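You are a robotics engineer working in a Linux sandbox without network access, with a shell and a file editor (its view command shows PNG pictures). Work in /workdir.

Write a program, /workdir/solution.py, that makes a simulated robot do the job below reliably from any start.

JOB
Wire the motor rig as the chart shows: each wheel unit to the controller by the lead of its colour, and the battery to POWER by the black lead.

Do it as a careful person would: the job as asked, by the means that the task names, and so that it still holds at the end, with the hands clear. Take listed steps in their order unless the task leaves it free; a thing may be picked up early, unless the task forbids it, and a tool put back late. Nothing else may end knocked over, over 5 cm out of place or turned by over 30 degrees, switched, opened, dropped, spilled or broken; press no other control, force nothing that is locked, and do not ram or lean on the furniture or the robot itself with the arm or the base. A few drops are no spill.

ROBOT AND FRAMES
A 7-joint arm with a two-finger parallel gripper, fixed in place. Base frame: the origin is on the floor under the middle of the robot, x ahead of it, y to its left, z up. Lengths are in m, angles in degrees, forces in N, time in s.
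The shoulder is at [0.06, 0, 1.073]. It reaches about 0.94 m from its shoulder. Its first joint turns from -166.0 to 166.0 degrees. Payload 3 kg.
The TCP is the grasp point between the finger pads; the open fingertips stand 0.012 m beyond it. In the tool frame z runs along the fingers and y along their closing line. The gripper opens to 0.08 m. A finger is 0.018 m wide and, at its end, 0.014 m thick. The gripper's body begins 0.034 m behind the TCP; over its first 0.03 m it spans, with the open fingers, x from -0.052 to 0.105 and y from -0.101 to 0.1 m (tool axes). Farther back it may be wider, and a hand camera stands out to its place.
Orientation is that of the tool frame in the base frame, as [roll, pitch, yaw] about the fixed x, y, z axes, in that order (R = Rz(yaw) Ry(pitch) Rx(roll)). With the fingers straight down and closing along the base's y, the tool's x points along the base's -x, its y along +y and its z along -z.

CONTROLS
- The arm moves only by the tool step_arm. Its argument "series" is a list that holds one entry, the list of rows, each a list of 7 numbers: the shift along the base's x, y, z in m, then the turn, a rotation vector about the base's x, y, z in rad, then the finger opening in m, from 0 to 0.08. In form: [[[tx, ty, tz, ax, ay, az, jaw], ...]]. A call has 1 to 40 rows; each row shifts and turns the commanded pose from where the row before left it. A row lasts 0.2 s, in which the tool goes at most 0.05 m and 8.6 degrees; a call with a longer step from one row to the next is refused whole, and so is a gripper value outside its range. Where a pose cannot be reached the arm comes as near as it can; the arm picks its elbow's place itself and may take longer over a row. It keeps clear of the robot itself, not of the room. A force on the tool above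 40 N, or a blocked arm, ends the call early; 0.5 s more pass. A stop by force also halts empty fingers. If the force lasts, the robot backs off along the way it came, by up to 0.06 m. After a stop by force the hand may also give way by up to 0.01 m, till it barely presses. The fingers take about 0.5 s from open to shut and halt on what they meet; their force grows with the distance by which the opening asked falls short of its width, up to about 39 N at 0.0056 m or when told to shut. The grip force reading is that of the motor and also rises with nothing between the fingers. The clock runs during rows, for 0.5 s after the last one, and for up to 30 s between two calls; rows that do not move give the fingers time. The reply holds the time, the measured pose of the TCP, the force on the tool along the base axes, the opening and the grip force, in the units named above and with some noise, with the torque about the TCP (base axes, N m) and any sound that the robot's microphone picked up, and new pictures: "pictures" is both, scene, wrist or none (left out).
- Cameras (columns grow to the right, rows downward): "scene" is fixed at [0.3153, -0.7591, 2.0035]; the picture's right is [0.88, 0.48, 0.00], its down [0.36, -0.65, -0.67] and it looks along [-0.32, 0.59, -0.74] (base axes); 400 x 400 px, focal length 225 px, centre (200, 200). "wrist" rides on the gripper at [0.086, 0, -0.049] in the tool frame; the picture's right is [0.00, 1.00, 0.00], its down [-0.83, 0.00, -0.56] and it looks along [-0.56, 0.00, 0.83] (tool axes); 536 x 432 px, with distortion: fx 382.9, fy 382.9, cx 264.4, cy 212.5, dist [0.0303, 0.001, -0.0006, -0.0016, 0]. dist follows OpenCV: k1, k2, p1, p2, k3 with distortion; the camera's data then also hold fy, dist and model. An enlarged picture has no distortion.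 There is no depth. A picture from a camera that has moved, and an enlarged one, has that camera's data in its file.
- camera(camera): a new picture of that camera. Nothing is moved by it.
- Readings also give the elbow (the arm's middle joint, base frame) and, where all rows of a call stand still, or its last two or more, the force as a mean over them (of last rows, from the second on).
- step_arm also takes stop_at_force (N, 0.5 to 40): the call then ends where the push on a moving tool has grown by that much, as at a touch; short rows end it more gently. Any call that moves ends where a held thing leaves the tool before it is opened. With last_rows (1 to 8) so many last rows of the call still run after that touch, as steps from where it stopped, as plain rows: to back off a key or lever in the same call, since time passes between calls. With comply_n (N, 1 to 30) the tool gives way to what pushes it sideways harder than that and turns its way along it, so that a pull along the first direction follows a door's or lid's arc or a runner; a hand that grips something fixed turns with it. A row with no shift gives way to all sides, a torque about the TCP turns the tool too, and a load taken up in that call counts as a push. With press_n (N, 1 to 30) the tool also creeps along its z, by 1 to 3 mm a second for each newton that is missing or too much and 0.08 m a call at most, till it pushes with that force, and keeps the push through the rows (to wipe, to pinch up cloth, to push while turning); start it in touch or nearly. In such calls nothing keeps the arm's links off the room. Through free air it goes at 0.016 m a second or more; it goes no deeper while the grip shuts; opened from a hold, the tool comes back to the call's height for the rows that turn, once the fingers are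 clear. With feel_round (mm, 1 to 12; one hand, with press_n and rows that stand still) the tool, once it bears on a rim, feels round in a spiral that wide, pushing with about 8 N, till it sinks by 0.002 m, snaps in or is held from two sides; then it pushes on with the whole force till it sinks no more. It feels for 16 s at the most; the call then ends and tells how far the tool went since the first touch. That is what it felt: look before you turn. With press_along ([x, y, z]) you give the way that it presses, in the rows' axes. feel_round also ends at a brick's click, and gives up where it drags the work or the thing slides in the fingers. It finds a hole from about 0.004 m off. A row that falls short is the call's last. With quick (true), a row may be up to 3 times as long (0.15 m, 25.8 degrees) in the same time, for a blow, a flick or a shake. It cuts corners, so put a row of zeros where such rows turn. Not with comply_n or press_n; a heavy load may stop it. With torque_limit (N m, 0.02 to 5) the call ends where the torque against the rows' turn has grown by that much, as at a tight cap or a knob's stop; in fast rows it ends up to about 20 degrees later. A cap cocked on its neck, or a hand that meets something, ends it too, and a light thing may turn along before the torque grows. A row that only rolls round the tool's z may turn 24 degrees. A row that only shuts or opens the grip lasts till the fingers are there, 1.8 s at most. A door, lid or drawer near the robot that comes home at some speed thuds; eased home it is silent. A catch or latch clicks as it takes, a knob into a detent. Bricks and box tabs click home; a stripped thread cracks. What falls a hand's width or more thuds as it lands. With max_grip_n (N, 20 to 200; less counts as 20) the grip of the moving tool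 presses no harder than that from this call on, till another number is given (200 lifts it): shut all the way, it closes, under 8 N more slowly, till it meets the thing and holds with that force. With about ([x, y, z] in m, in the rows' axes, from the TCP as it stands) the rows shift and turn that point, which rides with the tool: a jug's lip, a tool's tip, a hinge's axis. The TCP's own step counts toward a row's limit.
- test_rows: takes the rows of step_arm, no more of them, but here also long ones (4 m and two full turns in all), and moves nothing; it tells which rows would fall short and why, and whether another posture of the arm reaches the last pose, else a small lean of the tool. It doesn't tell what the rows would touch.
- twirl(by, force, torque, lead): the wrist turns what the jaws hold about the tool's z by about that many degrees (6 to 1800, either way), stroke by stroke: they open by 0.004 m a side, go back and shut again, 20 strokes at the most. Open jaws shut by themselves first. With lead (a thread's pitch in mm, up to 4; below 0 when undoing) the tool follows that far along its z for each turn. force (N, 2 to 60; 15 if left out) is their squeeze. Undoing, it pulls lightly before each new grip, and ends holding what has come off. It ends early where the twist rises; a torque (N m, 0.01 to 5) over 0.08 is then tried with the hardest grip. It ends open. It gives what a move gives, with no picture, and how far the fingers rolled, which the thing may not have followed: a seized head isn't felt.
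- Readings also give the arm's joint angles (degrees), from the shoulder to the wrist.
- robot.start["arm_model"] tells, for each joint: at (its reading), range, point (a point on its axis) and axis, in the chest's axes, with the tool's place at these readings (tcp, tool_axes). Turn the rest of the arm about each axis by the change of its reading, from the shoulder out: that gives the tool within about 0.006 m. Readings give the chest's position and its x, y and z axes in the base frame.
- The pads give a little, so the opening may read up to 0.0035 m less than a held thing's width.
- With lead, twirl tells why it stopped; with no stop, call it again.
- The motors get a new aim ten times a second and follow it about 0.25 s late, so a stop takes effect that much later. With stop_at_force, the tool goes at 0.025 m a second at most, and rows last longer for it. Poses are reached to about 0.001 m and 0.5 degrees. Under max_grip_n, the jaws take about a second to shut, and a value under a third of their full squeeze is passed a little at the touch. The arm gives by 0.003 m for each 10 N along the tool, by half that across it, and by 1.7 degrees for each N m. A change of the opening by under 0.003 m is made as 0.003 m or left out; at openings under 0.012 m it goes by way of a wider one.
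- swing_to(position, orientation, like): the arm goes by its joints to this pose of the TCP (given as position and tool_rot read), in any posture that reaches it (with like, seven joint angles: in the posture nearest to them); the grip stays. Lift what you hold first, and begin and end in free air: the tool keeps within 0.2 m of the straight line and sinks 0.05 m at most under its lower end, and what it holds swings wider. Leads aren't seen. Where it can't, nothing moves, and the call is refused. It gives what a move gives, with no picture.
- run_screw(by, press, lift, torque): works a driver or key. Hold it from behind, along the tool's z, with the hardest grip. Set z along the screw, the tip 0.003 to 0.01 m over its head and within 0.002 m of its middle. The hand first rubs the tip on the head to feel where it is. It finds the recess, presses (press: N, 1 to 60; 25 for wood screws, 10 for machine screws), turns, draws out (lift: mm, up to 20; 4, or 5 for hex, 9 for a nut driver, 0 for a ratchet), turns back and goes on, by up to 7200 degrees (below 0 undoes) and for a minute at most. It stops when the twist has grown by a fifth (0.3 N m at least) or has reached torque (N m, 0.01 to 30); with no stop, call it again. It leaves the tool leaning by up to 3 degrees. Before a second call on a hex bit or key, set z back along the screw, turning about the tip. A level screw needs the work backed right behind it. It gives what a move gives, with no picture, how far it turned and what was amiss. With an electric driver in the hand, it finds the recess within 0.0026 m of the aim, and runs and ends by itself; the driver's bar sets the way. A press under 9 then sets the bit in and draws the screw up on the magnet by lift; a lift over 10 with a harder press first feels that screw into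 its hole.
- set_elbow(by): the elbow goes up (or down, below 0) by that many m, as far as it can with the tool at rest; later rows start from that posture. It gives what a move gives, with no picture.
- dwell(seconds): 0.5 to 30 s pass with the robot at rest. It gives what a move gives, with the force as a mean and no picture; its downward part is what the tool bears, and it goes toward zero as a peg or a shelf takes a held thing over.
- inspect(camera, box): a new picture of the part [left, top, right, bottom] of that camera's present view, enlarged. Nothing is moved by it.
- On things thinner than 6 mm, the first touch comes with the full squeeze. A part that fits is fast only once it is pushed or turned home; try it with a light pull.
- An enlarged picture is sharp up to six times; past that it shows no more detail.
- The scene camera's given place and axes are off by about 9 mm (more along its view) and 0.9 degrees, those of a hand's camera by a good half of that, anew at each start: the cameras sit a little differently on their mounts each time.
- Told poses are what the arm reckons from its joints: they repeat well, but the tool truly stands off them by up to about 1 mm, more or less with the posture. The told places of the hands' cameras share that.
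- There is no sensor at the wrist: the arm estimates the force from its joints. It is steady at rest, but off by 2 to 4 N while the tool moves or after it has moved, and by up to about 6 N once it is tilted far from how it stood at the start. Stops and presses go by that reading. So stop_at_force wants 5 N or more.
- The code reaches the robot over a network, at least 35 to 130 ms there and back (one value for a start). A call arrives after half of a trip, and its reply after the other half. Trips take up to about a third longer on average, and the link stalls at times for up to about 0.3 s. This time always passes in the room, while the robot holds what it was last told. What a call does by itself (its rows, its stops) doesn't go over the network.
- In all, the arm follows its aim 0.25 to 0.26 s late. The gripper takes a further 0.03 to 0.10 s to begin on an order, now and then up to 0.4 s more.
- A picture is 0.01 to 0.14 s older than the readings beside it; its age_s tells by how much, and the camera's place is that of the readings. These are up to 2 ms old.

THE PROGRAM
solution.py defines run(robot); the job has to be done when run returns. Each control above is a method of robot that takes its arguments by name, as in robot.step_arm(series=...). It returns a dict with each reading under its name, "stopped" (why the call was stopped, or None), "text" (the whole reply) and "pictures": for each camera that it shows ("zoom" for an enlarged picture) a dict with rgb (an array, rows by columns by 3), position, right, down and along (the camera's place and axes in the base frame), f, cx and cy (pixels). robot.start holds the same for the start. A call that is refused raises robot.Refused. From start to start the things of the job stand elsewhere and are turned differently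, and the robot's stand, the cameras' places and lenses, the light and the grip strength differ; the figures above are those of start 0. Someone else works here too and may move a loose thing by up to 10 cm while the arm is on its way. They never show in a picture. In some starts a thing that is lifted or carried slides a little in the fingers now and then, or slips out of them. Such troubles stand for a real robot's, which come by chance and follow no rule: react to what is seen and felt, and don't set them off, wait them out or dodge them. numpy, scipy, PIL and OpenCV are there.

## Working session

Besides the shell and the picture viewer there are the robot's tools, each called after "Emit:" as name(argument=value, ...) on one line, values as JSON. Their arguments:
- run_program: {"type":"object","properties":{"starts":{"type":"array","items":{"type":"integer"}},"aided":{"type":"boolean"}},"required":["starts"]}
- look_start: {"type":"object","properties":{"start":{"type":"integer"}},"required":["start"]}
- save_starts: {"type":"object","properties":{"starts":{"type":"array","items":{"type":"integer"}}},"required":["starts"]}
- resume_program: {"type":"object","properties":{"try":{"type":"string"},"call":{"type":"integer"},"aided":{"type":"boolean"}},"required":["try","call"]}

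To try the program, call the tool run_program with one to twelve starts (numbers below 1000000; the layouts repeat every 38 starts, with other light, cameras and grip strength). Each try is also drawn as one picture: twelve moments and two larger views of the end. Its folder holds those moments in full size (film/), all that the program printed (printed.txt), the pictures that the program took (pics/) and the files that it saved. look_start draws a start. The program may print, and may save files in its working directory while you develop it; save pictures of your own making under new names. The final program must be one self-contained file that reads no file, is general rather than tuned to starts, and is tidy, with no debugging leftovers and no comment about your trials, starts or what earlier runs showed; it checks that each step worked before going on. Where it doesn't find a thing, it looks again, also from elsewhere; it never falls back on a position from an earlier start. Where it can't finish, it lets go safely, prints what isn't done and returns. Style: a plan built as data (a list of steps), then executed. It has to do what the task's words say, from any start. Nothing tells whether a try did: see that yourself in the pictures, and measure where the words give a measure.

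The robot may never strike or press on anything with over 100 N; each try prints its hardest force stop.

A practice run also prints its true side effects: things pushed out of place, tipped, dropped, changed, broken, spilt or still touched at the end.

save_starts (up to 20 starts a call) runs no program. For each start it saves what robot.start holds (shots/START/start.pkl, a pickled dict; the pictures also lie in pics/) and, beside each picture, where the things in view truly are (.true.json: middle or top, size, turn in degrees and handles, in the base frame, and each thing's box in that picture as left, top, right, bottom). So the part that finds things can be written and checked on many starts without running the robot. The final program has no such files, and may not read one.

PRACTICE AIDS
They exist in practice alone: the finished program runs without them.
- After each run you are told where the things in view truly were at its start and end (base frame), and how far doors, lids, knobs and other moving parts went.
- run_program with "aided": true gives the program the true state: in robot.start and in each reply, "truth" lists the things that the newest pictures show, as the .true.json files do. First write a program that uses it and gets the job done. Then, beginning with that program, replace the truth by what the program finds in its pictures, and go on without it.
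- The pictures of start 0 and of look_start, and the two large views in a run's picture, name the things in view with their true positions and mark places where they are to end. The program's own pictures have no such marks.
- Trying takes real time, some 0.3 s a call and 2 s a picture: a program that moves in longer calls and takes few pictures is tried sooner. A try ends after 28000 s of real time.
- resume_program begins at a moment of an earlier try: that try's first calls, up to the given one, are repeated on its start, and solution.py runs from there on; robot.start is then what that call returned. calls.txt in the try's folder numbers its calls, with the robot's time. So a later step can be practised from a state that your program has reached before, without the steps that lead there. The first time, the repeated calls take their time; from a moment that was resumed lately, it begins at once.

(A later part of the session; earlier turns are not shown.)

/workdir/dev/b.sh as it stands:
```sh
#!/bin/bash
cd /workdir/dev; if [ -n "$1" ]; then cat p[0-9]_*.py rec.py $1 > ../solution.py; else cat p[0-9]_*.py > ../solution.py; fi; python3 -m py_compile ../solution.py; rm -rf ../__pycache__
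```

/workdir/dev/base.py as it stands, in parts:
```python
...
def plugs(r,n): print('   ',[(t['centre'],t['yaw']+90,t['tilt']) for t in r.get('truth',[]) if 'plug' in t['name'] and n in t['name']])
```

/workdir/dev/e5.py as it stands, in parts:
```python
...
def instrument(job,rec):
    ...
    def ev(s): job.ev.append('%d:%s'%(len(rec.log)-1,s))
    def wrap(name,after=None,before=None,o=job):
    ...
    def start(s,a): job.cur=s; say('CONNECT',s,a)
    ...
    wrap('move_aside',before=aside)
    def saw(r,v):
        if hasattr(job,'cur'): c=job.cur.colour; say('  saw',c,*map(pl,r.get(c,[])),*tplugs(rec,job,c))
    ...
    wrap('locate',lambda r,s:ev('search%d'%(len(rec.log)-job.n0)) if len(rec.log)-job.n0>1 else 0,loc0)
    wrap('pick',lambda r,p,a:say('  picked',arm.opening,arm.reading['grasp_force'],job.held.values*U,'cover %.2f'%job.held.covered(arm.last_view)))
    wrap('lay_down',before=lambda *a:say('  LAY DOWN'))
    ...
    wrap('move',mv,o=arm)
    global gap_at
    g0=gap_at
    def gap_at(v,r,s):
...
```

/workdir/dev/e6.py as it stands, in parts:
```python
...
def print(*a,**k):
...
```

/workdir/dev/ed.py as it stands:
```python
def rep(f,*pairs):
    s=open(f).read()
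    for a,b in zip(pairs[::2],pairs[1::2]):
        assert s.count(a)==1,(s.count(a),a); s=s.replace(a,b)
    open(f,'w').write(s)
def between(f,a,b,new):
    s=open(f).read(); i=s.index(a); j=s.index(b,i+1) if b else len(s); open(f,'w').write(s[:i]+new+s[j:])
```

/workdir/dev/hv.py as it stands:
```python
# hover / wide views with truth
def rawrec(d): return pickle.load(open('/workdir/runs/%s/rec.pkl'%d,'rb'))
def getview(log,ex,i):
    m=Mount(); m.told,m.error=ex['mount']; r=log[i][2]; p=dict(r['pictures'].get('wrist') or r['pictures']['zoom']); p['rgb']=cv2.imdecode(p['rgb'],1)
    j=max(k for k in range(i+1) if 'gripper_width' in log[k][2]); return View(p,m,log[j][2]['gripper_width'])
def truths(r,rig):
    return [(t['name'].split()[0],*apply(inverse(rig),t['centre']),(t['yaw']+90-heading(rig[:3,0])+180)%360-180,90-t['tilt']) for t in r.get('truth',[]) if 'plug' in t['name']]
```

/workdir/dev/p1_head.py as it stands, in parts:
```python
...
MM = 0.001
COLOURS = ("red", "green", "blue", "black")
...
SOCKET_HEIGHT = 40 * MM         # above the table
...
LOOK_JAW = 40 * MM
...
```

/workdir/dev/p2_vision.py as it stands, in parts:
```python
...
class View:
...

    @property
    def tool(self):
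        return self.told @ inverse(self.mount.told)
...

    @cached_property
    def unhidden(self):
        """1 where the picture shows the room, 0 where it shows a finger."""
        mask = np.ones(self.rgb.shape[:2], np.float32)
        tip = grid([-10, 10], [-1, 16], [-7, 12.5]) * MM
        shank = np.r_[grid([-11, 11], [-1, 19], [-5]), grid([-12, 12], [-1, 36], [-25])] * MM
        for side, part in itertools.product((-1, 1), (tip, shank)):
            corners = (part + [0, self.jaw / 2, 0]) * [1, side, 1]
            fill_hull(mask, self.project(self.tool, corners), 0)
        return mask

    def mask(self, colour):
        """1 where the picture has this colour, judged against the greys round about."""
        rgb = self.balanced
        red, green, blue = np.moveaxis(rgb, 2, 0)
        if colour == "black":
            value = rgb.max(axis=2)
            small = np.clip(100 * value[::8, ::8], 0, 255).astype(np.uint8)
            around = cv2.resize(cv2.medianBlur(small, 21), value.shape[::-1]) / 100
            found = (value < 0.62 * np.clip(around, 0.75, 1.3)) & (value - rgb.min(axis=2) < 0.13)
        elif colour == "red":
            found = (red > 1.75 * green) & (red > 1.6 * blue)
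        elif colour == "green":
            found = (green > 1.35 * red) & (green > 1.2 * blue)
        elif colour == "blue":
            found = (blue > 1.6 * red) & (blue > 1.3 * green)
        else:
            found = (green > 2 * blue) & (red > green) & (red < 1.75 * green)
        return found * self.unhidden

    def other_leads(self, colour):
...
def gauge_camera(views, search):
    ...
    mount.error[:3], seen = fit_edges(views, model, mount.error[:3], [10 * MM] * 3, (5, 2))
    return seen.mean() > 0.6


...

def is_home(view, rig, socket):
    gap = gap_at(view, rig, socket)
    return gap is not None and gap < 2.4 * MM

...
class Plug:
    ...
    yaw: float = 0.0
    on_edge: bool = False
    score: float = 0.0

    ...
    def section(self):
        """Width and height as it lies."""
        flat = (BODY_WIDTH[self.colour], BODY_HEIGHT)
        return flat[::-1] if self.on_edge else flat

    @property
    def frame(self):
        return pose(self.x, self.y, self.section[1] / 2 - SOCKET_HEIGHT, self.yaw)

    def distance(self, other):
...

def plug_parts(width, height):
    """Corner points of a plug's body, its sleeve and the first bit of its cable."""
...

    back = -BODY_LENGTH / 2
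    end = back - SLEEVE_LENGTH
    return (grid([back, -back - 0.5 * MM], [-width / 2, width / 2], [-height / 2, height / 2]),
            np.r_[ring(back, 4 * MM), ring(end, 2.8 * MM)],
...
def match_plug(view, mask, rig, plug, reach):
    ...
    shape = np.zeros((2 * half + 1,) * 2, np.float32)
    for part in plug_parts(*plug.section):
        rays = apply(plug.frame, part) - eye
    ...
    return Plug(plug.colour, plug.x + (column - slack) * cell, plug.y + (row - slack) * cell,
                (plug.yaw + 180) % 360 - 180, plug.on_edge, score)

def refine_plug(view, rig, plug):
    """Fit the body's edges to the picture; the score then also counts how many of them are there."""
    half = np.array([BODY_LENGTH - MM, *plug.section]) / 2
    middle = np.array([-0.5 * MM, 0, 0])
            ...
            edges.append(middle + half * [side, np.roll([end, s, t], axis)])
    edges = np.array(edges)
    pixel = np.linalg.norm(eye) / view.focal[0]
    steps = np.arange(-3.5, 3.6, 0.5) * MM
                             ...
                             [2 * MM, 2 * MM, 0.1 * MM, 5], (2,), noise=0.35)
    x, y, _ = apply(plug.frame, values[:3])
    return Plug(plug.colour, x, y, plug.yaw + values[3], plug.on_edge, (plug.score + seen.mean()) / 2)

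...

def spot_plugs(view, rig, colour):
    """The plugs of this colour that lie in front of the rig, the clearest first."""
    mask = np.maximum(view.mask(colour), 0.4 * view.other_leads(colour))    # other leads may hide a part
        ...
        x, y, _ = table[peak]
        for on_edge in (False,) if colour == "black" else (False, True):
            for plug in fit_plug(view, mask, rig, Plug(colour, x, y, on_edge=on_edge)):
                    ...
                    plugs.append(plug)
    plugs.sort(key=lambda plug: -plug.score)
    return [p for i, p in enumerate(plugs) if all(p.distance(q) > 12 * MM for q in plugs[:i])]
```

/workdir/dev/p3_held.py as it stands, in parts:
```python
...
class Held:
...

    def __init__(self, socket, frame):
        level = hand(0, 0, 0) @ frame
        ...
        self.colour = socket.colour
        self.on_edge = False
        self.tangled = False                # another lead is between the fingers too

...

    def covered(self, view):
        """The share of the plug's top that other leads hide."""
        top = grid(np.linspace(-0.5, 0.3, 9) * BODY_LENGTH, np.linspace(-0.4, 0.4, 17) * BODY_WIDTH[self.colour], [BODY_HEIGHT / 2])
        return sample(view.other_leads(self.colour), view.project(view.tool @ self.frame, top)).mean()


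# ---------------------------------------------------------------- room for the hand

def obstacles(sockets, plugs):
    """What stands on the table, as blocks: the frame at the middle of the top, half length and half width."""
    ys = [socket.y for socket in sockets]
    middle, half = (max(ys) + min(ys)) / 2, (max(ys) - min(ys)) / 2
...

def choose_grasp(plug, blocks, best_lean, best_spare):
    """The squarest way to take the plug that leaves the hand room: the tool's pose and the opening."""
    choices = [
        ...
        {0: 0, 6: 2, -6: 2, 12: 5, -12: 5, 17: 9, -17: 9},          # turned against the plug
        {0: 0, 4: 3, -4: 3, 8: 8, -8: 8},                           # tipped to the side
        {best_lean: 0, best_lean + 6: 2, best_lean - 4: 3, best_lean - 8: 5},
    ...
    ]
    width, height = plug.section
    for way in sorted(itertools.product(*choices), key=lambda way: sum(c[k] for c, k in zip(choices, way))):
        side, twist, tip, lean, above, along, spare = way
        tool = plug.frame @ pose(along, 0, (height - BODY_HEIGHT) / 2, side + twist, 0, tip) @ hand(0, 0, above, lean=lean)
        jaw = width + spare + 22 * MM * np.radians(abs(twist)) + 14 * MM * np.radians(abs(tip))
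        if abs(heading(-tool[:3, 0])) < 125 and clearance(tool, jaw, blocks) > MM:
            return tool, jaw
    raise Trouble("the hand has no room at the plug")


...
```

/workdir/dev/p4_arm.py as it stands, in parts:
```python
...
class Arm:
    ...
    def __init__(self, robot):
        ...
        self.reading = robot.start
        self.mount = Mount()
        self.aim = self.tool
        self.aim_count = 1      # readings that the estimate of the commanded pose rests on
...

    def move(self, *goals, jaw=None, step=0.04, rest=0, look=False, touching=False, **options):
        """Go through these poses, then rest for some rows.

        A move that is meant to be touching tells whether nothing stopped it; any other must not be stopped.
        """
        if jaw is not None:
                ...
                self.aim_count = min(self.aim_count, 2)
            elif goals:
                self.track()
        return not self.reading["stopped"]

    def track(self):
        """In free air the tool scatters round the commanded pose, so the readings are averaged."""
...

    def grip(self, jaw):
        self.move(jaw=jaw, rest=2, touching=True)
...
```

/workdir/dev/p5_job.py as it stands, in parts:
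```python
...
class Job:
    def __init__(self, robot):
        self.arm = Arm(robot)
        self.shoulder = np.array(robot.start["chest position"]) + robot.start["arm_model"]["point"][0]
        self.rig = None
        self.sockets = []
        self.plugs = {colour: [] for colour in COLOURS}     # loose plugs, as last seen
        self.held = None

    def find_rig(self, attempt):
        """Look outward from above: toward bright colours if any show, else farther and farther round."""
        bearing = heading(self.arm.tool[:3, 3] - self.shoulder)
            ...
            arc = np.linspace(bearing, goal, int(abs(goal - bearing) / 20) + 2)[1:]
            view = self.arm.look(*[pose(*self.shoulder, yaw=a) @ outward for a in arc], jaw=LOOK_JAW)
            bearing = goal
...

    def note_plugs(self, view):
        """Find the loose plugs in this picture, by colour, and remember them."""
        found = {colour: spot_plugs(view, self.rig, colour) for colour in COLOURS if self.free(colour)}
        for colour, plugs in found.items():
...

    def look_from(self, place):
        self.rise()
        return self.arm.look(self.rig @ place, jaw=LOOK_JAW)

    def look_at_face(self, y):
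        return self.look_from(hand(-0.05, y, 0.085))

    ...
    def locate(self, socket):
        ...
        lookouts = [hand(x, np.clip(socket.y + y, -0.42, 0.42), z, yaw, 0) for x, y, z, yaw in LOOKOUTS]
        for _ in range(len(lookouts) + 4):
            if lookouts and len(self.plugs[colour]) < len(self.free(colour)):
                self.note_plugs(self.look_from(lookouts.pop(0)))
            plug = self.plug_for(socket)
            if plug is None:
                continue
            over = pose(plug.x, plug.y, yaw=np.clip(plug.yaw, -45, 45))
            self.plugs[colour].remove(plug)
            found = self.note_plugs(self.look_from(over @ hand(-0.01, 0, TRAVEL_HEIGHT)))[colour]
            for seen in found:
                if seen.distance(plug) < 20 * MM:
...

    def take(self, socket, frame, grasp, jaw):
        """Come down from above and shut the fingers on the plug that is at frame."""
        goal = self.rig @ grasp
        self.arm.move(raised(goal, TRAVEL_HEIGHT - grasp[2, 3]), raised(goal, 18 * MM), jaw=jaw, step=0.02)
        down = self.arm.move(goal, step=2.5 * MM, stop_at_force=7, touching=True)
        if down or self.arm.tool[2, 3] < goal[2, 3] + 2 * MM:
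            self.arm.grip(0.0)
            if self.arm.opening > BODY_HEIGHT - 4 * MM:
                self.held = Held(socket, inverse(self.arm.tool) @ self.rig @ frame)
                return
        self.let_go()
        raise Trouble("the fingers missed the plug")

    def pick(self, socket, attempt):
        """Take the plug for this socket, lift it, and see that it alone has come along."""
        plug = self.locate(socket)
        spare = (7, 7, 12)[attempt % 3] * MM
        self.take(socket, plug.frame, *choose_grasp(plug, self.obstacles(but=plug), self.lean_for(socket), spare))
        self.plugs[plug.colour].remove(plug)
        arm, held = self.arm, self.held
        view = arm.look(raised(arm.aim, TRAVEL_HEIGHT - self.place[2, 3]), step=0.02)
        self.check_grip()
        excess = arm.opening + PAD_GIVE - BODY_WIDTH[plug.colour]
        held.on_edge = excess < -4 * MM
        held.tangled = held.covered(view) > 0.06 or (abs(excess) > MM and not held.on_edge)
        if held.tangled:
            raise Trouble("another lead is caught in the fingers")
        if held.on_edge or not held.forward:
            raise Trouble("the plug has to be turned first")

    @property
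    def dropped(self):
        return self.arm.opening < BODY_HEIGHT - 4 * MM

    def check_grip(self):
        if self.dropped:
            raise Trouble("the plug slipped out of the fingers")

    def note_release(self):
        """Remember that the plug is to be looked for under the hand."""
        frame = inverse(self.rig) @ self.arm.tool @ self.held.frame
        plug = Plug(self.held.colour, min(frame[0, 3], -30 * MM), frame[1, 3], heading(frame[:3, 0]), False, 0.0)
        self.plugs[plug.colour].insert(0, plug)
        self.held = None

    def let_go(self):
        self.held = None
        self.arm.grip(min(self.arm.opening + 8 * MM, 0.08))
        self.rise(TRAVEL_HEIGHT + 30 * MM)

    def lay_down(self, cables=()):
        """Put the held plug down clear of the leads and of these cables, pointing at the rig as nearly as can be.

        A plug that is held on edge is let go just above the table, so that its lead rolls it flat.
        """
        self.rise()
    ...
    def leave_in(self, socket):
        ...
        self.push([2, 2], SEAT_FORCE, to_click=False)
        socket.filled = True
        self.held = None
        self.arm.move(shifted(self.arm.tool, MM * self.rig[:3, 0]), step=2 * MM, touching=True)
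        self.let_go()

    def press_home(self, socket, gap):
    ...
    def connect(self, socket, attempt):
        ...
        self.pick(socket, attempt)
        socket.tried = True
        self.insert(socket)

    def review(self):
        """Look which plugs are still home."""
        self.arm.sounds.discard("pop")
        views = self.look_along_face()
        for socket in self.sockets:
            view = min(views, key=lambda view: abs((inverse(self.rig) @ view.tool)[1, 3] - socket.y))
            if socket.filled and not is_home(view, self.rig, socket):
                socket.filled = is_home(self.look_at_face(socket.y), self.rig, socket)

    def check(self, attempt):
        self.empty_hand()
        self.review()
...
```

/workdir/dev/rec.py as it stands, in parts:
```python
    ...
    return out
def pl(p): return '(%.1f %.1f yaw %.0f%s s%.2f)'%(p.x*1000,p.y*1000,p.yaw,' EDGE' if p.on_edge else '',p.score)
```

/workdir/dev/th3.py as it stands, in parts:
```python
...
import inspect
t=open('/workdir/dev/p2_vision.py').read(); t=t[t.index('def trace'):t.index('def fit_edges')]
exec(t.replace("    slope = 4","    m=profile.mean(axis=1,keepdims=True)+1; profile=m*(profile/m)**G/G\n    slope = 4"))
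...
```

View /workdir/pics/m.png

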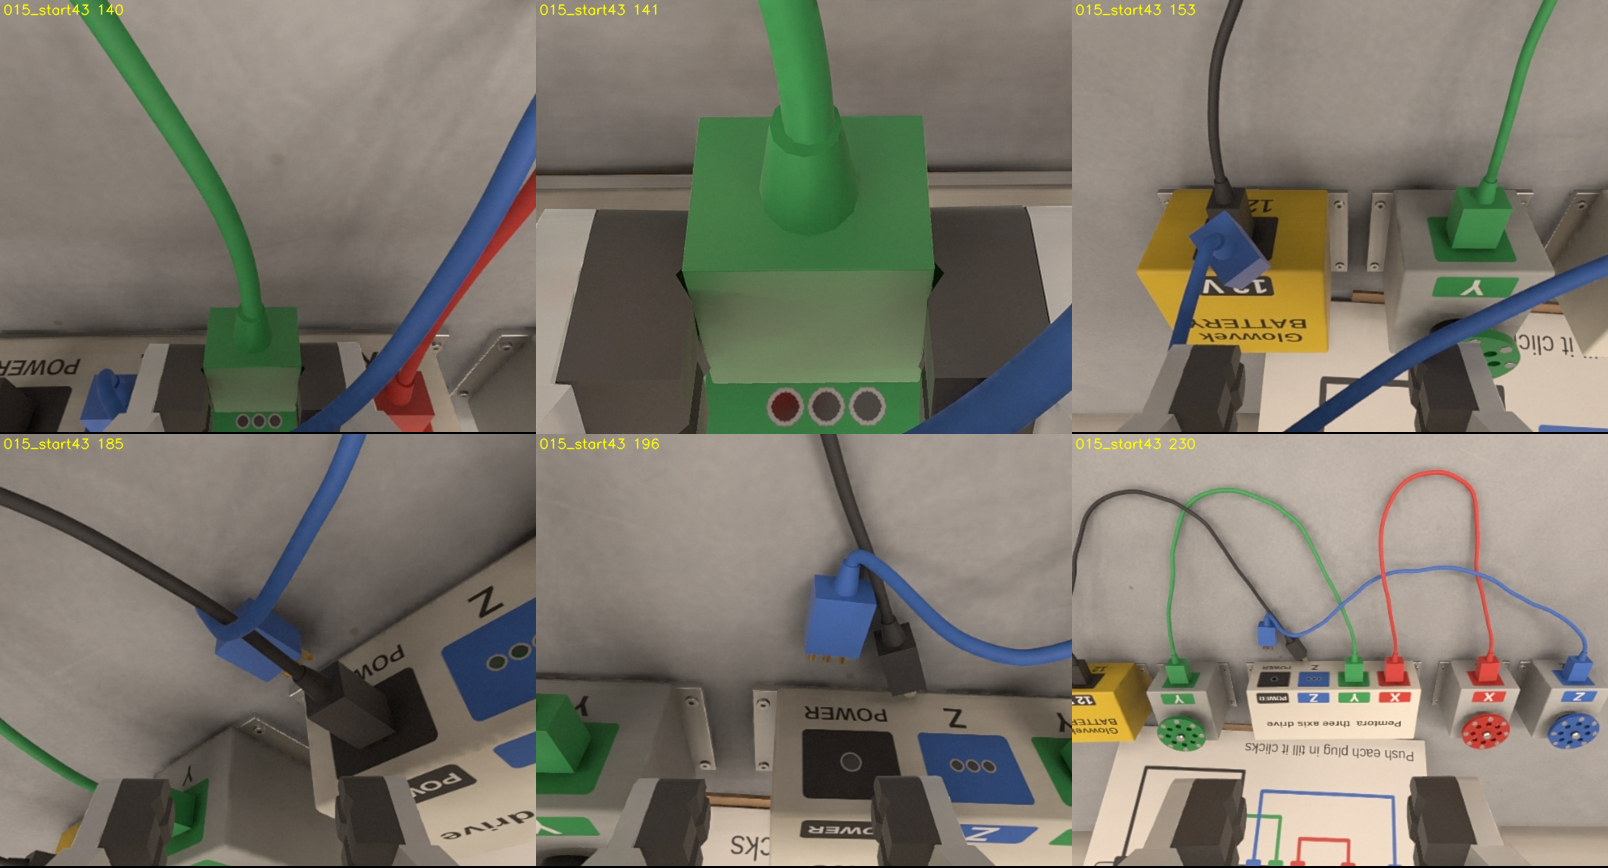

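```bash
cd /workdir/dev && python3 stops.py 015_start43 136 153 | cut -c1-150; cat > mkres.py <<'E'
# prints code that rebuilds a Job at a moment of an earlier run
import sys; exec(open('/workdir/dev/replay.py').read()); exec(open('/workdir/dev/hv.py').read())
log,ex=rawrec(sys.argv[1])
print('''
def resume(robot):
    rec=Rec(robot); job=Job.__new__(Job); job.arm=Arm(rec); job.shoulder=np.array([0.06,0,1.073]); job.held=None; job.plugs={c:[] for c in COLOURS}
    job.rig=np.array(%r); m=job.arm.mount; m.told=np.array(%r); m.error=np.array(%r); m.samples=[0]*9
    job.sockets=[Socket(*s) for s in %r]
    return rec,job
def save(rec,job): rec.save({'rig':job.rig,'mount':(job.arm.mount.told,job.arm.mount.error),'ys':[(s.colour,s.unit,s.y) for s in job.sockets]})
'''%(ex['rig'].tolist(),ex['mount'][0].tolist(),ex['mount'][1].tolist(),[(a,b,float(c)) for a,b,c in ex['ys']]))
E
(python3 mkres.py 015_start43; cat <<'E'
def run(robot):
    rec,job=resume(robot); arm=job.arm; arm.jaw=0.027
    for k in range(6):
        arm.look(raised(arm.aim,0.01*(k>0)),stop_at_force=8,touching=True); print((job.place[:3,3]*1000).round(),(arm.force@job.rig[:3,:3]).round(1),arm.opening,bool(arm.reading['stopped']))
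    save(rec,job)
E
) > e7.py; bash b.sh e7.py
```

```text
136 step_arm {} 4 [-58.5 -10.5  -3.5] yaw -4.2 lean 10.1 F [-0.  -1.1  0.7] 0.027 264.0  
137 step_arm {'stop_at_force': 7} 8 [-58.5 -10.5 -22.4] yaw -4.3 lean 10.1 F [-0.4  0.7  0.7] 0.027 266.3  
138 step_arm {} 2 [-58.6 -10.6 -22.5] yaw -4.3 lean 10.1 F [-0.6  0.7  0.8] 0.0191 267.5  
139 step_arm {'pictures': 'wrist'} 6 [-58.2 -10.1  41.8] yaw -4.3 lean 10.1 F [-0.3  0.7 -0.5] 0.0191 269.4  
140 step_arm {'pictures': 'wrist'} 5 [-68.4  22.7  18.5] yaw -0.1 lean 10.1 F [-0.8 -0.7 -0.3] 0.0191 271.1  
141 inspect
142 step_arm {} 4 [-33.5  22.7  10.2] yaw -0.2 lean 10.0 F [-1.1 -2.8 -1.7] 0.0191 273.4  
143 step_arm {} 3 [-28.6  22.8  10.1] yaw -0.2 lean 10.0 F [-2.4 -2.5 -0.4] 0.0191 274.6  
144 step_arm {} 2 [-25.9  22.5  10.5] yaw -0.2 lean 10.0 F [-3.1 -3.5  0.5] 0.0191 275.7  
145 step_arm {} 7 [-21.8  22.9  10.5] yaw -0.3 lean 9.9 F [-8.  -2.   1.5] 0.0191 277.7  
146 step_arm {} 5 [-20.1  22.9  10.6] yaw -0.3 lean 9.8 F [-12.9  -2.7   1.6] 0.0191 279.4  
147 step_arm {} 5 [-18.9  22.8  10.8] yaw -0.3 lean 9.7 F [-17.9  -2.5   3.3] 0.0191 281.1  
148 step_arm {} 5 [-14.7  22.8  10.6] yaw -0.3 lean 9.8 F [-14.4  -1.7   1.5] 0.0191 282.7  snap
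149 step_arm {} 1 [-14.7  22.8  10.6] yaw -0.3 lean 10.0 F [-7.3 -1.1 -0.3] 0.0191 283.6  
150 step_arm {} 2 [-15.1  22.8  10.4] yaw -0.5 lean 10.2 F [-3.9 -2.2 -1. ] 0.0272 286.1  
151 step_arm {} 4 [-18.4  20.5  61.8] yaw -0.8 lean 8.7 F [-10.3  -6.1 -17.5] 0.0277 287.5  
152 step_arm {'pictures': 'wrist'} 9 [-33.4 -27.7  56.2] yaw 0.7 lean 7.9 F [-2.5  9.  -1.2] 0.0384 288.9 stopped in row 4: the force on the tool pass
153 step_arm {'pictures': 'wrist'} 8 [ -48.4 -238.6   91.1] yaw -0.3 lean 10.8 F [-0.4 -1.3  0.5] 0.0407 291.7  pop, pop
```

Emit:
resume_program(try="015_start43", call=151)

```text
start 43: the program ran to its end; ended at 296 s after 6 calls; force stops 0; side effects: none; picture: runs/016_start43/film.png
truly, at the start (base frame, m): red motor lead middle [0.262, 0.408, 0.743]; red motor plug middle [0.336, 0.52, 0.747], turned -56.0 degrees; red motor plug middle [0.393, 0.437, 0.747], turned -56.0 degrees; green motor lead middle [0.383, 0.348, 0.743]; green motor plug middle [0.452, 0.466, 0.747], turned -56.0 degrees; green motor plug middle [0.508, 0.384, 0.747], turned -56.0 degrees; blue motor lead middle [0.171, 0.502, 0.743]; blue motor plug middle [0.17, 0.635, 0.747], turned -21.0 degrees; blue motor plug middle [0.263, 0.599, 0.747], turned -21.0 degrees; black power lead middle [0.53, 0.227, 0.743]; black power plug middle [0.64, 0.303, 0.747], turned -78.0 degrees; black power plug middle [0.662, 0.205, 0.747], turned -78.0 degrees
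truly, at the end (base frame, m): red motor lead middle [0.304, 0.506, 0.758]; red motor plug middle [0.427, 0.553, 0.78], turned -45.0 degrees; green motor lead middle [0.456, 0.362, 0.758]; green motor plug middle [0.459, 0.521, 0.78], turned -45.0 degrees; blue motor lead middle [0.325, 0.532, 0.762]; blue motor plug middle [0.478, 0.474, 0.747], turned -49.0 degrees; black power lead middle [0.519, 0.3, 0.759]; black power plug middle [0.525, 0.456, 0.78], turned -45.0 degrees; wiring chart middle [0.702, 0.607, 0.873], turned -50.0 degrees
[-19.  20.  62.] [ -9.5  -5.6 -16.5] 0.0276 False
[-19.  20.  72.] [-10.4  -4.6 -22.2] 0.0277 False
[-19.  20.  82.] [ -7.7  -5.3 -19.2] 0.027 False
[-19.  20.  92.] [-1.2 -0.8 -0.5] 0.027 False
[-19.  20. 102.] [-1.2 -0.7 -1.5] 0.027 False
[-19.  20. 112.] [-1.7 -2.2 -0.6] 0.027 False
```

```bash
cd /workdir/dev && python3 fl.py 3 015_start43:135,139 016_start43:1,3,4,6
```

```text
(no output)
```

View /workdir/pics/m.png

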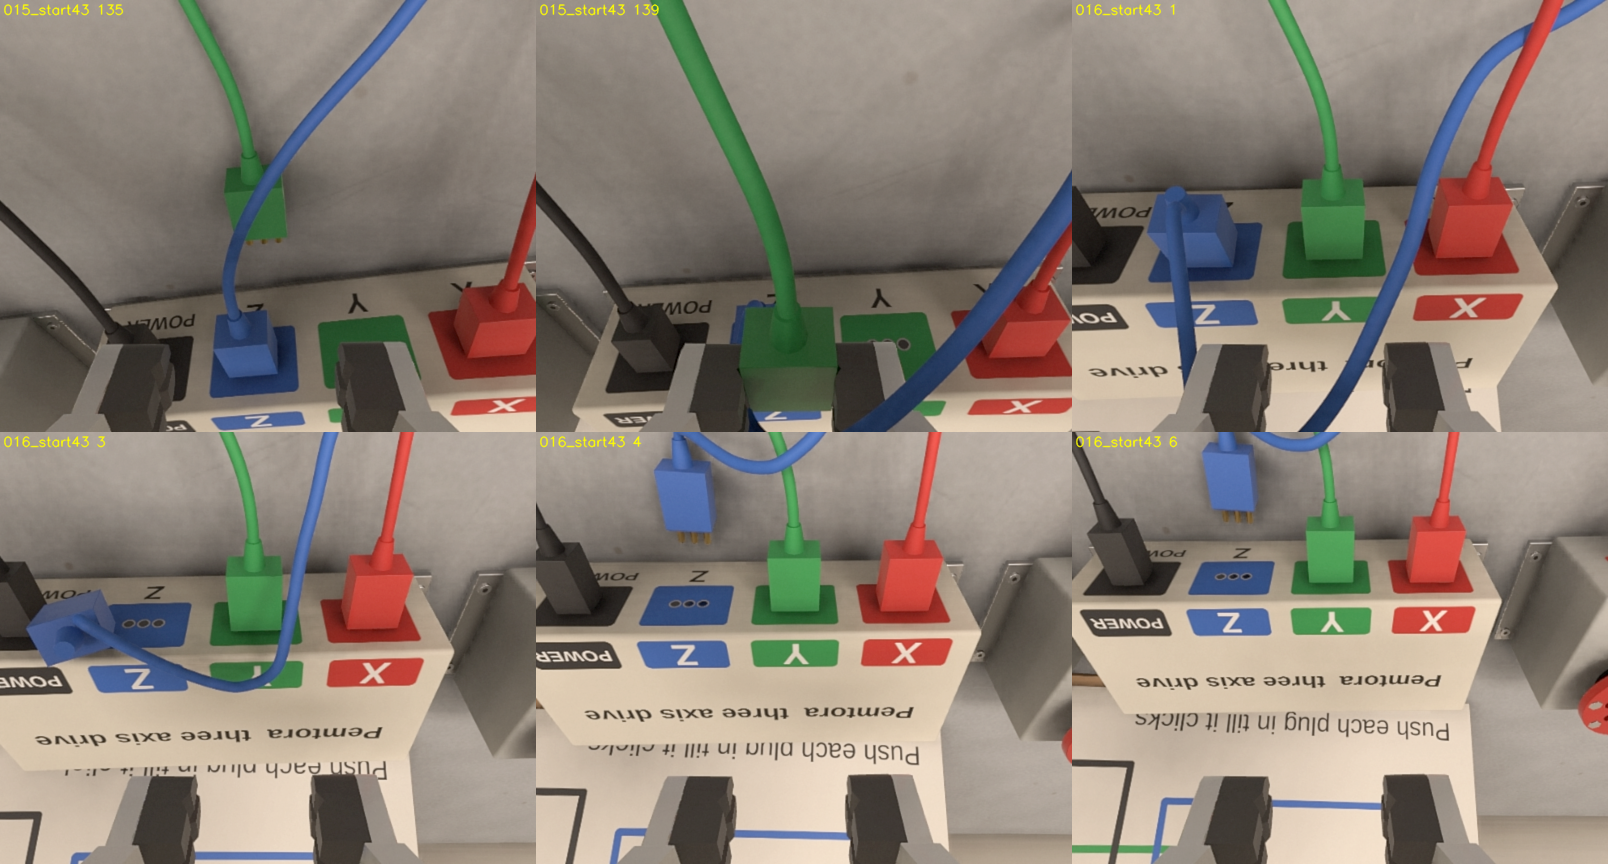

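```bash
cd /workdir/dev && python3 - <<'E'
exec(open('ed.py').read())
f='p2_vision.py'
rep(f,'''    def mask(self, colour):
        """1 where the picture has this colour, judged against the greys round about."""
        rgb = self.balanced
        red, green, blue = np.moveaxis(rgb, 2, 0)
        if colour == "black":
            value = rgb.max(axis=2)
            small = np.clip(100 * value[::8, ::8], 0, 255).astype(np.uint8)
            around = cv2.resize(cv2.medianBlur(small, 21), value.shape[::-1]) / 100
            found = (value < 0.62 * np.clip(around, 0.75, 1.3)) & (value - rgb.min(axis=2) < 0.13)
        elif colour == "red":
            found = (red > 1.75 * green) & (red > 1.6 * blue)
        elif colour == "green":
            found = (green > 1.35 * red) & (green > 1.2 * blue)
        elif colour == "blue":
            found = (blue > 1.6 * red) & (blue > 1.3 * green)
        else:
            found = (green > 2 * blue) & (red > green) & (red < 1.75 * green)
        return found * self.unhidden
''','''    @cached_property
    def colours(self):
        """Where the picture has each colour, judged against the greys round about."""
        rgb = self.balanced
        red, green, blue = np.moveaxis(rgb, 2, 0)
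        value = rgb.max(axis=2)
        small = np.clip(100 * value[::8, ::8], 0, 255).astype(np.uint8)
        around = cv2.resize(cv2.medianBlur(small, 21), value.shape[::-1]) / 100
        return {"red": (red > 1.75 * green) & (red > 1.6 * blue),
                "green": (green > 1.35 * red) & (green > 1.2 * blue),
                "blue": (blue > 1.6 * red) & (blue > 1.3 * green),
                "yellow": (green > 2 * blue) & (red > green) & (red < 1.75 * green),
                "black": (value < 0.62 * np.clip(around, 0.75, 1.3)) & (value - rgb.min(axis=2) < 0.13)}

    def mask(self, colour):
        return self.colours[colour] * self.unhidden
''','''    on_edge: bool = False
''','''    roll: float = 0.0
''','''        flat = (BODY_WIDTH[self.colour], BODY_HEIGHT)
        return flat[::-1] if self.on_edge else flat

    @property
    def frame(self):
        return pose(self.x, self.y, self.section[1] / 2 - SOCKET_HEIGHT, self.yaw)
''','''        return np.abs(pose(roll=self.roll)[1:3, 1:3]) @ [BODY_WIDTH[self.colour], BODY_HEIGHT]

    @cached_property
    def frame(self):
        return pose(self.x, self.y, self.section[1] / 2 - SOCKET_HEIGHT, self.yaw, 0, self.roll)
''','''    @property
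    def section''','''    @cached_property
    def section''','def plug_parts(width, height):','def plug_parts(colour):',
'[-width / 2, width / 2], [-height / 2, height / 2]),','[-side, side], [-BODY_HEIGHT / 2, BODY_HEIGHT / 2]),',
'    back = -BODY_LENGTH / 2\n','    back, side = -BODY_LENGTH / 2, BODY_WIDTH[colour] / 2\n',
'for part in plug_parts(*plug.section):','for part in plug_parts(plug.colour):',
'(plug.yaw + 180) % 360 - 180, plug.on_edge, score)','(plug.yaw + 180) % 360 - 180, plug.roll, score)',
'half = np.array([BODY_LENGTH - MM, *plug.section]) / 2','half = np.array([BODY_LENGTH - MM, BODY_WIDTH[plug.colour], BODY_HEIGHT]) / 2',
'''    x, y, _ = apply(plug.frame, values[:3])
    return Plug(plug.colour, x, y, plug.yaw + values[3], plug.on_edge, (plug.score + seen.mean()) / 2)''','''    if seen.mean() < 0.6:
        return replace(plug, score=(plug.score + 0.55) / 2)
    x, y, _ = apply(plug.frame, values[:3])
    return replace(plug, x=x, y=y, yaw=plug.yaw + values[3], score=(plug.score + seen.mean()) / 2)''',
'''    edges = np.array(edges)
    pixel''','''    edges = apply(pose(roll=plug.roll), edges)
    frame = frame @ pose(roll=-plug.roll)
    pixel''','x, y, _ = apply(plug.frame, values[:3])','x, y, _ = apply(inverse(rig) @ frame, values[:3])')
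between(f,'        for on_edge in (False,)','    plugs.sort','''        fits = list(fit_plug(view, mask, rig, Plug(colour, x, y)))
        if fits and max(fit.score for fit in fits) < 0.87:      # it may lie on a cable, or on edge
            for roll in (-30, 30) if colour == "black" else (-25, 25, -50, 50, 90):
                fits += [replace(fit, score=fit.score - 0.03) for fit in fit_plug(view, mask, rig, Plug(colour, x, y, roll=roll))]
        for fit in fits:
            corners = view.project(rig @ fit.frame, np.concatenate(plug_parts(colour)[:2]))
            if fit.score > 0.62 and fit.x < -8 * MM and sample(view.unhidden, corners).min() > 0.5:
                plugs.append(fit)
''')
rep(f,'def spot_plugs','''def overhung(view, rig, plug):
    """Whether another lead may hang over the plug, where it would come between the fingers."""
    column = grid(np.arange(-9, 10, 3), np.arange(-10, 11), np.arange(8, 34, 5)) * MM
    return sample(view.other_leads(plug.colour), view.project(rig @ plug.frame @ pose(roll=-plug.roll), column)).mean() > 0.06


def spot_plugs''')
rep('rec.py',"' EDGE' if p.on_edge else ''","' R%d'%p.roll if p.roll else ''")

f='p3_held.py'
between(f,'    def covered','# ---------------------------------------------------------------- room','''    def covered(self, view):
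        """Whether another lead lies over the plug, or a coloured one across the fingers."""
        width = BODY_WIDTH[self.colour]
        top = grid(np.linspace(-0.5, 0.3, 9) * BODY_LENGTH, np.linspace(-0.4, 0.4, 17) * width, [BODY_HEIGHT / 2])
        pad = grid([9], np.arange(2, 11), np.arange(-8, 5)) * MM + [0, width / 2, 0]
        coloured = np.max([view.colours[colour] for colour in COLOURS[:3]], axis=0).astype(np.float32)
        return max(sample(view.other_leads(self.colour), view.project(view.tool @ self.frame, top)).mean(),
                   sample(coloured, view.project(view.tool, np.r_[pad, pad * [1, -1, 1]])).mean()) > 0.05


''')
rep(f,'def __init__(self, socket, frame):','def __init__(self, socket, frame, origin):','''        self.on_edge = False
''','''        self.origin = origin                # the tool's pose above where it was taken
        self.on_edge = False
''','def choose_grasp(plug, blocks, best_lean, best_spare):\n    """The squarest way to take the plug that leaves the hand room: the tool\'s pose and the opening."""',
'''def grasps(plug, blocks, best_lean, best_spare):
    """The ways to take the plug that leave the hand room, the squarest first: the tool's pose and the opening."""
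    best_tip = np.clip(plug.roll, -16, 16) if abs(plug.roll) < 60 else 0''',
'{0: 0, 4: 3, -4: 3, 8: 8, -8: 8},                           # tipped','{tip: abs(tip - best_tip) for tip in range(-16, 17, 4)},    # tipped',
'''        tool = plug.frame @ pose(along, 0, (height - BODY_HEIGHT) / 2, side + twist, 0, tip) @ hand(0, 0, above, lean=lean)
        jaw = width + spare + 22 * MM * np.radians(abs(twist)) + 14 * MM * np.radians(abs(tip))
''','''        tool = plug.frame @ pose(along, roll=tip - plug.roll) @ hand(0, 0, above, side + twist, lean)
        jaw = plug.section[0] + spare + 22 * MM * np.radians(abs(twist)) + 14 * MM * np.radians(abs(tip - best_tip))
''','    width, height = plug.section\n','','''            return tool, jaw
    raise Trouble("the hand has no room at the plug")
''','''            yield tool, jaw
''')

f='p4_arm.py'
rep(f,'look=False, touching=False, **options):','look=False, touching=False, roughly=False, **options):',
'''any other must not be stopped.
''','''any other must not be stopped,
        and has to arrive unless it is only meant roughly.
''','''            elif goals:
                self.track()
''','''            elif goals:
                self.track()
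                if not roughly and np.linalg.norm((self.tool - goals[-1])[:3, 3]) > 8 * MM:
                    raise Trouble("the hand did not get there")
''','''    def grip(self''','''    def lift_elbow(self):
        """The elbow wanders aside over many moves, till joints come to their ends."""
        outward, elbow = (np.array(self.reading[part]) - self.shoulder for part in ("position", "elbow"))
        if abs(np.cross(outward, elbow)[2]) > 0.09 * np.linalg.norm(outward[:2]):
            self.reading = self.robot.set_elbow(by=0.3)
            self.aim_count = 0

    def grip(self''','''        self.mount = Mount()
''','''        self.shoulder = np.array(robot.start["chest position"]) + robot.start["arm_model"]["point"][0]
        self.mount = Mount()
''')
f='p5_job.py'
s=open(f).read().replace('''        self.shoulder = np.array(robot.start["chest position"]) + robot.start["arm_model"]["point"][0]\n''','').replace('self.shoulder','self.arm.shoulder'); open(f,'w').write(s)
rep(f,'for a in arc], jaw=LOOK_JAW)','for a in arc], jaw=LOOK_JAW, roughly=True)','''    def look_from(self, place):
        self.rise()
        return self.arm.look(self.rig @ place, jaw=LOOK_JAW)
''','''    def look_from(self, place, roughly=True):
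        self.rise()
        self.arm.lift_elbow()
        return self.arm.look(self.rig @ place, jaw=LOOK_JAW, roughly=roughly)
''','hand(-0.05, y, 0.085))','hand(-0.05, y, 0.085), roughly=False)','''        self.held = None

    def find_rig''','''        self.held = None
        self.blocked = []                                   # where the fingers did not get down to a plug

    def find_rig''','''            if lookouts and len(self.plugs[colour]) < len(self.free(colour)):
                self.note_plugs(self.look_from(lookouts.pop(0)))
            plug = self.plug_for(socket)
            if plug is None:
                continue
''','''            # Both ends have to be seen to tell left from right; later on, any loose end will do.
            while lookouts and len(self.plugs[colour]) < (len(self.free(colour)) if len(lookouts) > 4 else 1):
                self.note_plugs(self.look_from(lookouts.pop(0)))
            plug = self.plug_for(socket)
            if plug is None:
                break
''','for _ in range(len(lookouts) + 4):','for _ in range(6):',
'''            found = self.note_plugs(self.look_from(over @ hand(-0.01, 0, TRAVEL_HEIGHT)))[colour]
''','''            view = self.look_from(over @ hand(-0.01, 0, TRAVEL_HEIGHT))
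            found = self.note_plugs(view)[colour]
''','                    return seen\n','                    return seen, view\n')
between(f,'    def take(self','    @property\n    def dropped','''    def take(self, socket, frame, grasp, jaw):
        """Come down from above and shut the fingers on the plug that is at frame."""
        goal = self.rig @ grasp
        above = raised(goal, TRAVEL_HEIGHT - grasp[2, 3])
        self.arm.move(above, raised(goal, 18 * MM), jaw=jaw, step=0.02)
        down = self.arm.move(goal, step=2.5 * MM, stop_at_force=7, touching=True)
        if down or self.arm.tool[2, 3] < goal[2, 3] + 2 * MM:
            self.arm.grip(0.0)
            if not self.dropped:
                self.held = Held(socket, inverse(self.arm.tool) @ self.rig @ frame, above)
                self.blocked = []
                return
        else:
            self.blocked = [grasp[:2, 3], *self.blocked[:1]]
        self.let_go()
        raise Trouble("the fingers missed the plug")

    def choose_grasp(self, socket, plug, attempt):
        """The best grasp where the fingers have not been blocked; every third time they open wider."""
        best = None
        for grasp, jaw in grasps(plug, self.obstacles(but=plug), self.lean_for(socket), (7, 7, 12)[attempt % 3] * MM):
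            best = best or (grasp, jaw)
            if all(np.linalg.norm(grasp[:2, 3] - place) > 6 * MM for place in self.blocked):
                return grasp, jaw
        if best is None:
            raise Trouble("the hand has no room at the plug")
        return best

    def pick(self, socket, attempt):
        """Take the plug for this socket, lift it, and see whether it alone has come along."""
        plug, view = self.locate(socket)
        self.take(socket, plug.frame, *self.choose_grasp(socket, plug, attempt))
        self.plugs[plug.colour].remove(plug)
        arm, held = self.arm, self.held
        held.tangled = attempt < 3 and overhung(view, self.rig, plug)
        view = arm.look(held.origin, step=0.02)
        self.check_grip()
        excess = arm.opening + PAD_GIVE - BODY_WIDTH[plug.colour]
        held.on_edge = excess < -4 * MM
        held.tangled = held.tangled or held.covered(view) or (abs(excess) > MM and not held.on_edge)

''')
between(f,'    def note_release','    def lay_down','''    def note_release(self):
        """Remember that the plug is to be looked for under the hand."""
        frame = inverse(self.rig) @ self.arm.tool @ self.held.frame
        plug = Plug(self.held.colour, min(frame[0, 3], -30 * MM), frame[1, 3], heading(frame[:3, 0]))
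        self.plugs[plug.colour].insert(0, plug)

    def let_go(self):
        """Open and rise. A lead that is caught on a finger falls off above the place where it was caught."""
        arm, held, self.held = self.arm, self.held, None
        arm.grip(min(arm.opening + 8 * MM, 0.08))
        free = arm.move(raised(arm.aim, max(TRAVEL_HEIGHT - self.place[2, 3], 0) + 10 * MM), stop_at_force=7, touching=True)
        if held is not None and (held.tangled or not free):
            arm.move(held.origin, jaw=LOOK_JAW, rest=2, stop_at_force=12, touching=True)
            arm.move(raised(arm.aim, 50 * MM), stop_at_force=12, touching=True)
        self.rise()

''')
rep(f,'''        socket.filled = True
        self.held = None
        self.arm.move(shifted(self.arm.tool, MM * self.rig[:3, 0]), step=2 * MM, touching=True)
''','''        self.arm.move(shifted(self.arm.tool, MM * self.rig[:3, 0]), step=2 * MM, touching=True)
        socket.filled = True
''','''        socket.tried = True
''','''        if self.held.tangled:
            raise Trouble("the plug has to be freed from another lead first")
        if self.held.on_edge or not self.held.forward:
            raise Trouble("the plug has to be turned first")
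        socket.tried = True
''')
between(f,'    def review','    def check(self','''    def review(self):
        """Look which plugs are still home; more strictly if one has been heard to come loose."""
        limit = (1.5 if "pop" in self.arm.sounds else 2.4) * MM
        self.arm.sounds.discard("pop")
        views = self.look_along_face()
        for socket in self.sockets:
            view = min(views, key=lambda view: abs((inverse(self.rig) @ view.tool)[1, 3] - socket.y))
            if socket.filled and not is_home(view, self.rig, socket, limit):
                socket.filled = is_home(self.look_at_face(socket.y), self.rig, socket, limit)

''')
rep('p2_vision.py','def is_home(view, rig, socket):','def is_home(view, rig, socket, limit):','gap < 2.4 * MM','gap < limit')
rep('e5.py',"'cover %.2f'%job.held.covered(arm.last_view)","'cover',job.held.covered(arm.last_view),job.held.tangled","    global gap_at\n","    wrap('lift_elbow',lambda r:ev('elbow') if rec.log[-1][0]=='set_elbow' else 0,o=arm)\n    global gap_at\n")
rep('mkres.py','job.shoulder=np.array([0.06,0,1.073]);','job.blocked=[];')
E
cat > t8.py <<'E'
# detector against truth on hover views; overhung and covered flags
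exec(open('/workdir/dev/replay.py').read()); exec(open('/workdir/dev/hv.py').read())
import re,time
from multiprocessing import Pool
def one(d):
    cv2.setNumThreads(1)
    log,ex=rawrec(d); rig=ex['rig']; out=[]; T=[]; n=0; done=[]; ov=[]
    for l in open('/workdir/runs/%s/log.txt'%d):
        m=re.match(r'\[(\d+)\]   saw (\w+)(.*)',l)
        if m:
            i=int(m[1]); c=m[2]; v=getview(log,ex,i); P=(inverse(rig)@v.tool)[:3,3]
            if P[2]>0.05: continue
            tr=[t for t in truths(log[i][2],rig) if t[0]==c and t[3]<-0.01]; main=[t for t in tr if np.hypot(t[1]-P[0],t[2]-P[1])<0.03]
            if main and any(np.hypot(main[0][1]-q[1],main[0][2]-q[2])<0.001 for q in done): continue
            done+=main; t=time.time(); new=spot_plugs(v,rig,c); T.append(time.time()-t); n+=1
            ok=lambda p,t:np.hypot(p.x-t[1],p.y-t[2])<0.003 and abs((p.yaw-t[4]+180)%360-180)<8
            if any(not any(ok(p,t) for t in tr) for p in new) or any(not any(ok(p,t) for p in new) for t in main): out.append('  %d %s %s true %s'%(i,c,''.join(map(pl,new)),[(np.array(t[1:])*[1e3,1e3,1e3,1,1]).round().tolist() for t in tr]))
            if any(overhung(v,rig,p) for p in new if np.hypot(p.x-P[0],p.y-P[1])<0.03): ov.append('h%d'%i)
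        m=re.match(r'\[(\d+)\]   picked.*\[(.*)\]',l)
        if m:
            h=Held(Socket(c,'',0),np.eye(4),None); h.values=np.array(m[2].split(),float)/[1e3,1e3,1e3,1,1,1]
            if h.covered(getview(log,ex,int(m[1]))): ov.append('c'+m[1])
    return '\n'.join(['%s n %d time %.1f max %.1f'%(d,n,np.mean(T),max(T))+' '+' '.join(ov)]+out)
print('\n'.join(Pool(2).map(one,[p.split('/')[-1] for a in sys.argv[1:] for p in sorted(glob.glob('/workdir/runs/'+a))],1)))
E
OMP_NUM_THREADS=1 python3 t8.py '014*' '015*'
```

```text
014_start1 n 10 time 2.3 max 6.6 h8
014_start11 n 9 time 2.4 max 4.9 h71 h107
014_start12 n 8 time 1.7 max 4.2 
014_start13 n 8 time 0.9 max 1.9 
014_start14 n 9 time 1.6 max 4.2 
014_start15 n 9 time 1.4 max 2.3 h8
014_start16 n 11 time 1.7 max 3.8 h72
014_start17 n 9 time 2.0 max 5.5 h135
014_start18 n 9 time 1.2 max 3.0 h26
014_start6 n 10 time 0.9 max 3.3 h45 h90 h108 h128 h147
014_start8 n 10 time 1.4 max 3.9 
014_start9 n 11 time 1.7 max 3.8 
015_start38 n 9 time 2.0 max 3.8 h27 h81 c85 h135 c139
015_start39 n 9 time 1.5 max 3.7 h45 h63
015_start40 n 8 time 1.5 max 2.1 h100 h149
015_start41 n 24 time 3.1 max 8.3 h83 h119 h128 h137 h146 h180 h198 h207
  119 green (-60.0 107.5 yaw 50 s0.69) true [[-65.0, 106.0, -28.0, 37.0, -3.0]]
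  137 green (-94.8 81.7 yaw 41 s0.71) true [[-102.0, 81.0, -29.0, 39.0, 0.0]]
  251 green  true [[-57.0, -2.0, -26.0, -116.0, 16.0]]
  324 green (-103.8 -17.4 yaw -42 R90 s0.73)(-110.5 54.0 yaw 121 s0.63) true [[-113.0, 54.0, -29.0, 107.0, 23.0], [-104.0, -17.0, -30.0, -43.0, 0.0]]
  333 green (-62.0 -96.0 yaw 22 s0.64)(-81.3 -104.3 yaw -142 s0.64) true [[-137.0, -79.0, -32.0, 163.0, 2.0], [-69.0, -97.0, -27.0, 27.0, -7.0]]
  343 green (-99.0 -212.5 yaw 80 s0.89)(-151.8 -163.9 yaw 69 R50 s0.68) true [[-154.0, -165.0, -31.0, -113.0, 11.0], [-99.0, -213.0, -33.0, 81.0, 0.0]]
  362 black (-86.1 -123.7 yaw 77 s0.81) true [[-86.0, -124.0, -32.0, -14.0, 4.0]]
  363 black (-86.2 -123.3 yaw 75 s0.83) true [[-86.0, -124.0, -32.0, -14.0, 4.0]]
015_start42 n 9 time 2.3 max 5.8 h79 h115 h133
  161 black (-29.8 -124.3 yaw -49 s0.80)(-57.5 -253.5 yaw -50 R-30 s0.77)(-77.9 -218.4 yaw 114 R30 s0.68)(-71.2 -228.5 yaw -58 s0.66)(-91.2 -190.0 yaw 115 R30 s0.63) true [[-29.0, -125.0, -33.0, 71.0, 0.0]]
015_start43 n 11 time 2.2 max 5.3 h81 h135 c139 h185 h196
015_start44 n 15 time 2.4 max 8.8 h44 h89 h115 h128 h136 h165 h185
  466 red (-85.4 139.9 yaw 77 R90 s0.73) true [[-85.0, 140.0, -30.0, 64.0, 15.0]]
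015_start45 n 11 time 1.3 max 4.1 h121
015_start46 n 16 time 1.4 max 4.1 h65 h75
015_start57 n 22 time 0.9 max 2.5 h71 h158 h182 h248 h277 h288
```

```bash
cd /workdir/dev && python3 - <<'E'
exec(open('ed.py').read())
rep('p2_vision.py','''def spot_plugs(view, rig, colour):
    """The plugs of this colour that lie in front of the rig, the clearest first."""''','''def spot_plugs(view, rig, colour, thorough=True):
    """The plugs of this colour that lie in front of the rig, the clearest first; unless thorough, only clear ones."""''',
'if fits and max(','if thorough and fits and max(','if fit.score > 0.62 and','if fit.score > (0.62 if thorough else 0.8) and')
rep('p5_job.py','def note_plugs(self, view):','def note_plugs(self, view, wanted=COLOURS):','spot_plugs(view, self.rig, colour) for','spot_plugs(view, self.rig, colour, colour in wanted) for',
'''else 1):
                self.note_plugs(self.look_from(lookouts.pop(0)))''','''else 1):
                self.note_plugs(self.look_from(lookouts.pop(0)), [colour])''','self.note_plugs(view)[colour]','self.note_plugs(view, [colour])[colour]',
'''        self.take(socket, plug.frame, *self.choose''','''        forecast = self.forecast()
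        buried = attempt < 3 and forecast.risk(socket, forecast.places) > 0.5 and overhung(view, self.rig, plug)
        self.take(socket, plug.frame, *self.choose''','''        held.tangled = attempt < 3 and overhung(view, self.rig, plug)
''','','held.tangled = held.tangled or','held.tangled = buried or')
rep('e5.py','def saw(r,v):','def saw(r,v,*a):')
E
python3 fl.py 3 015_start41:119,123,137,146 015_start42:161 015_start38:139
```

```text
(no output)
```

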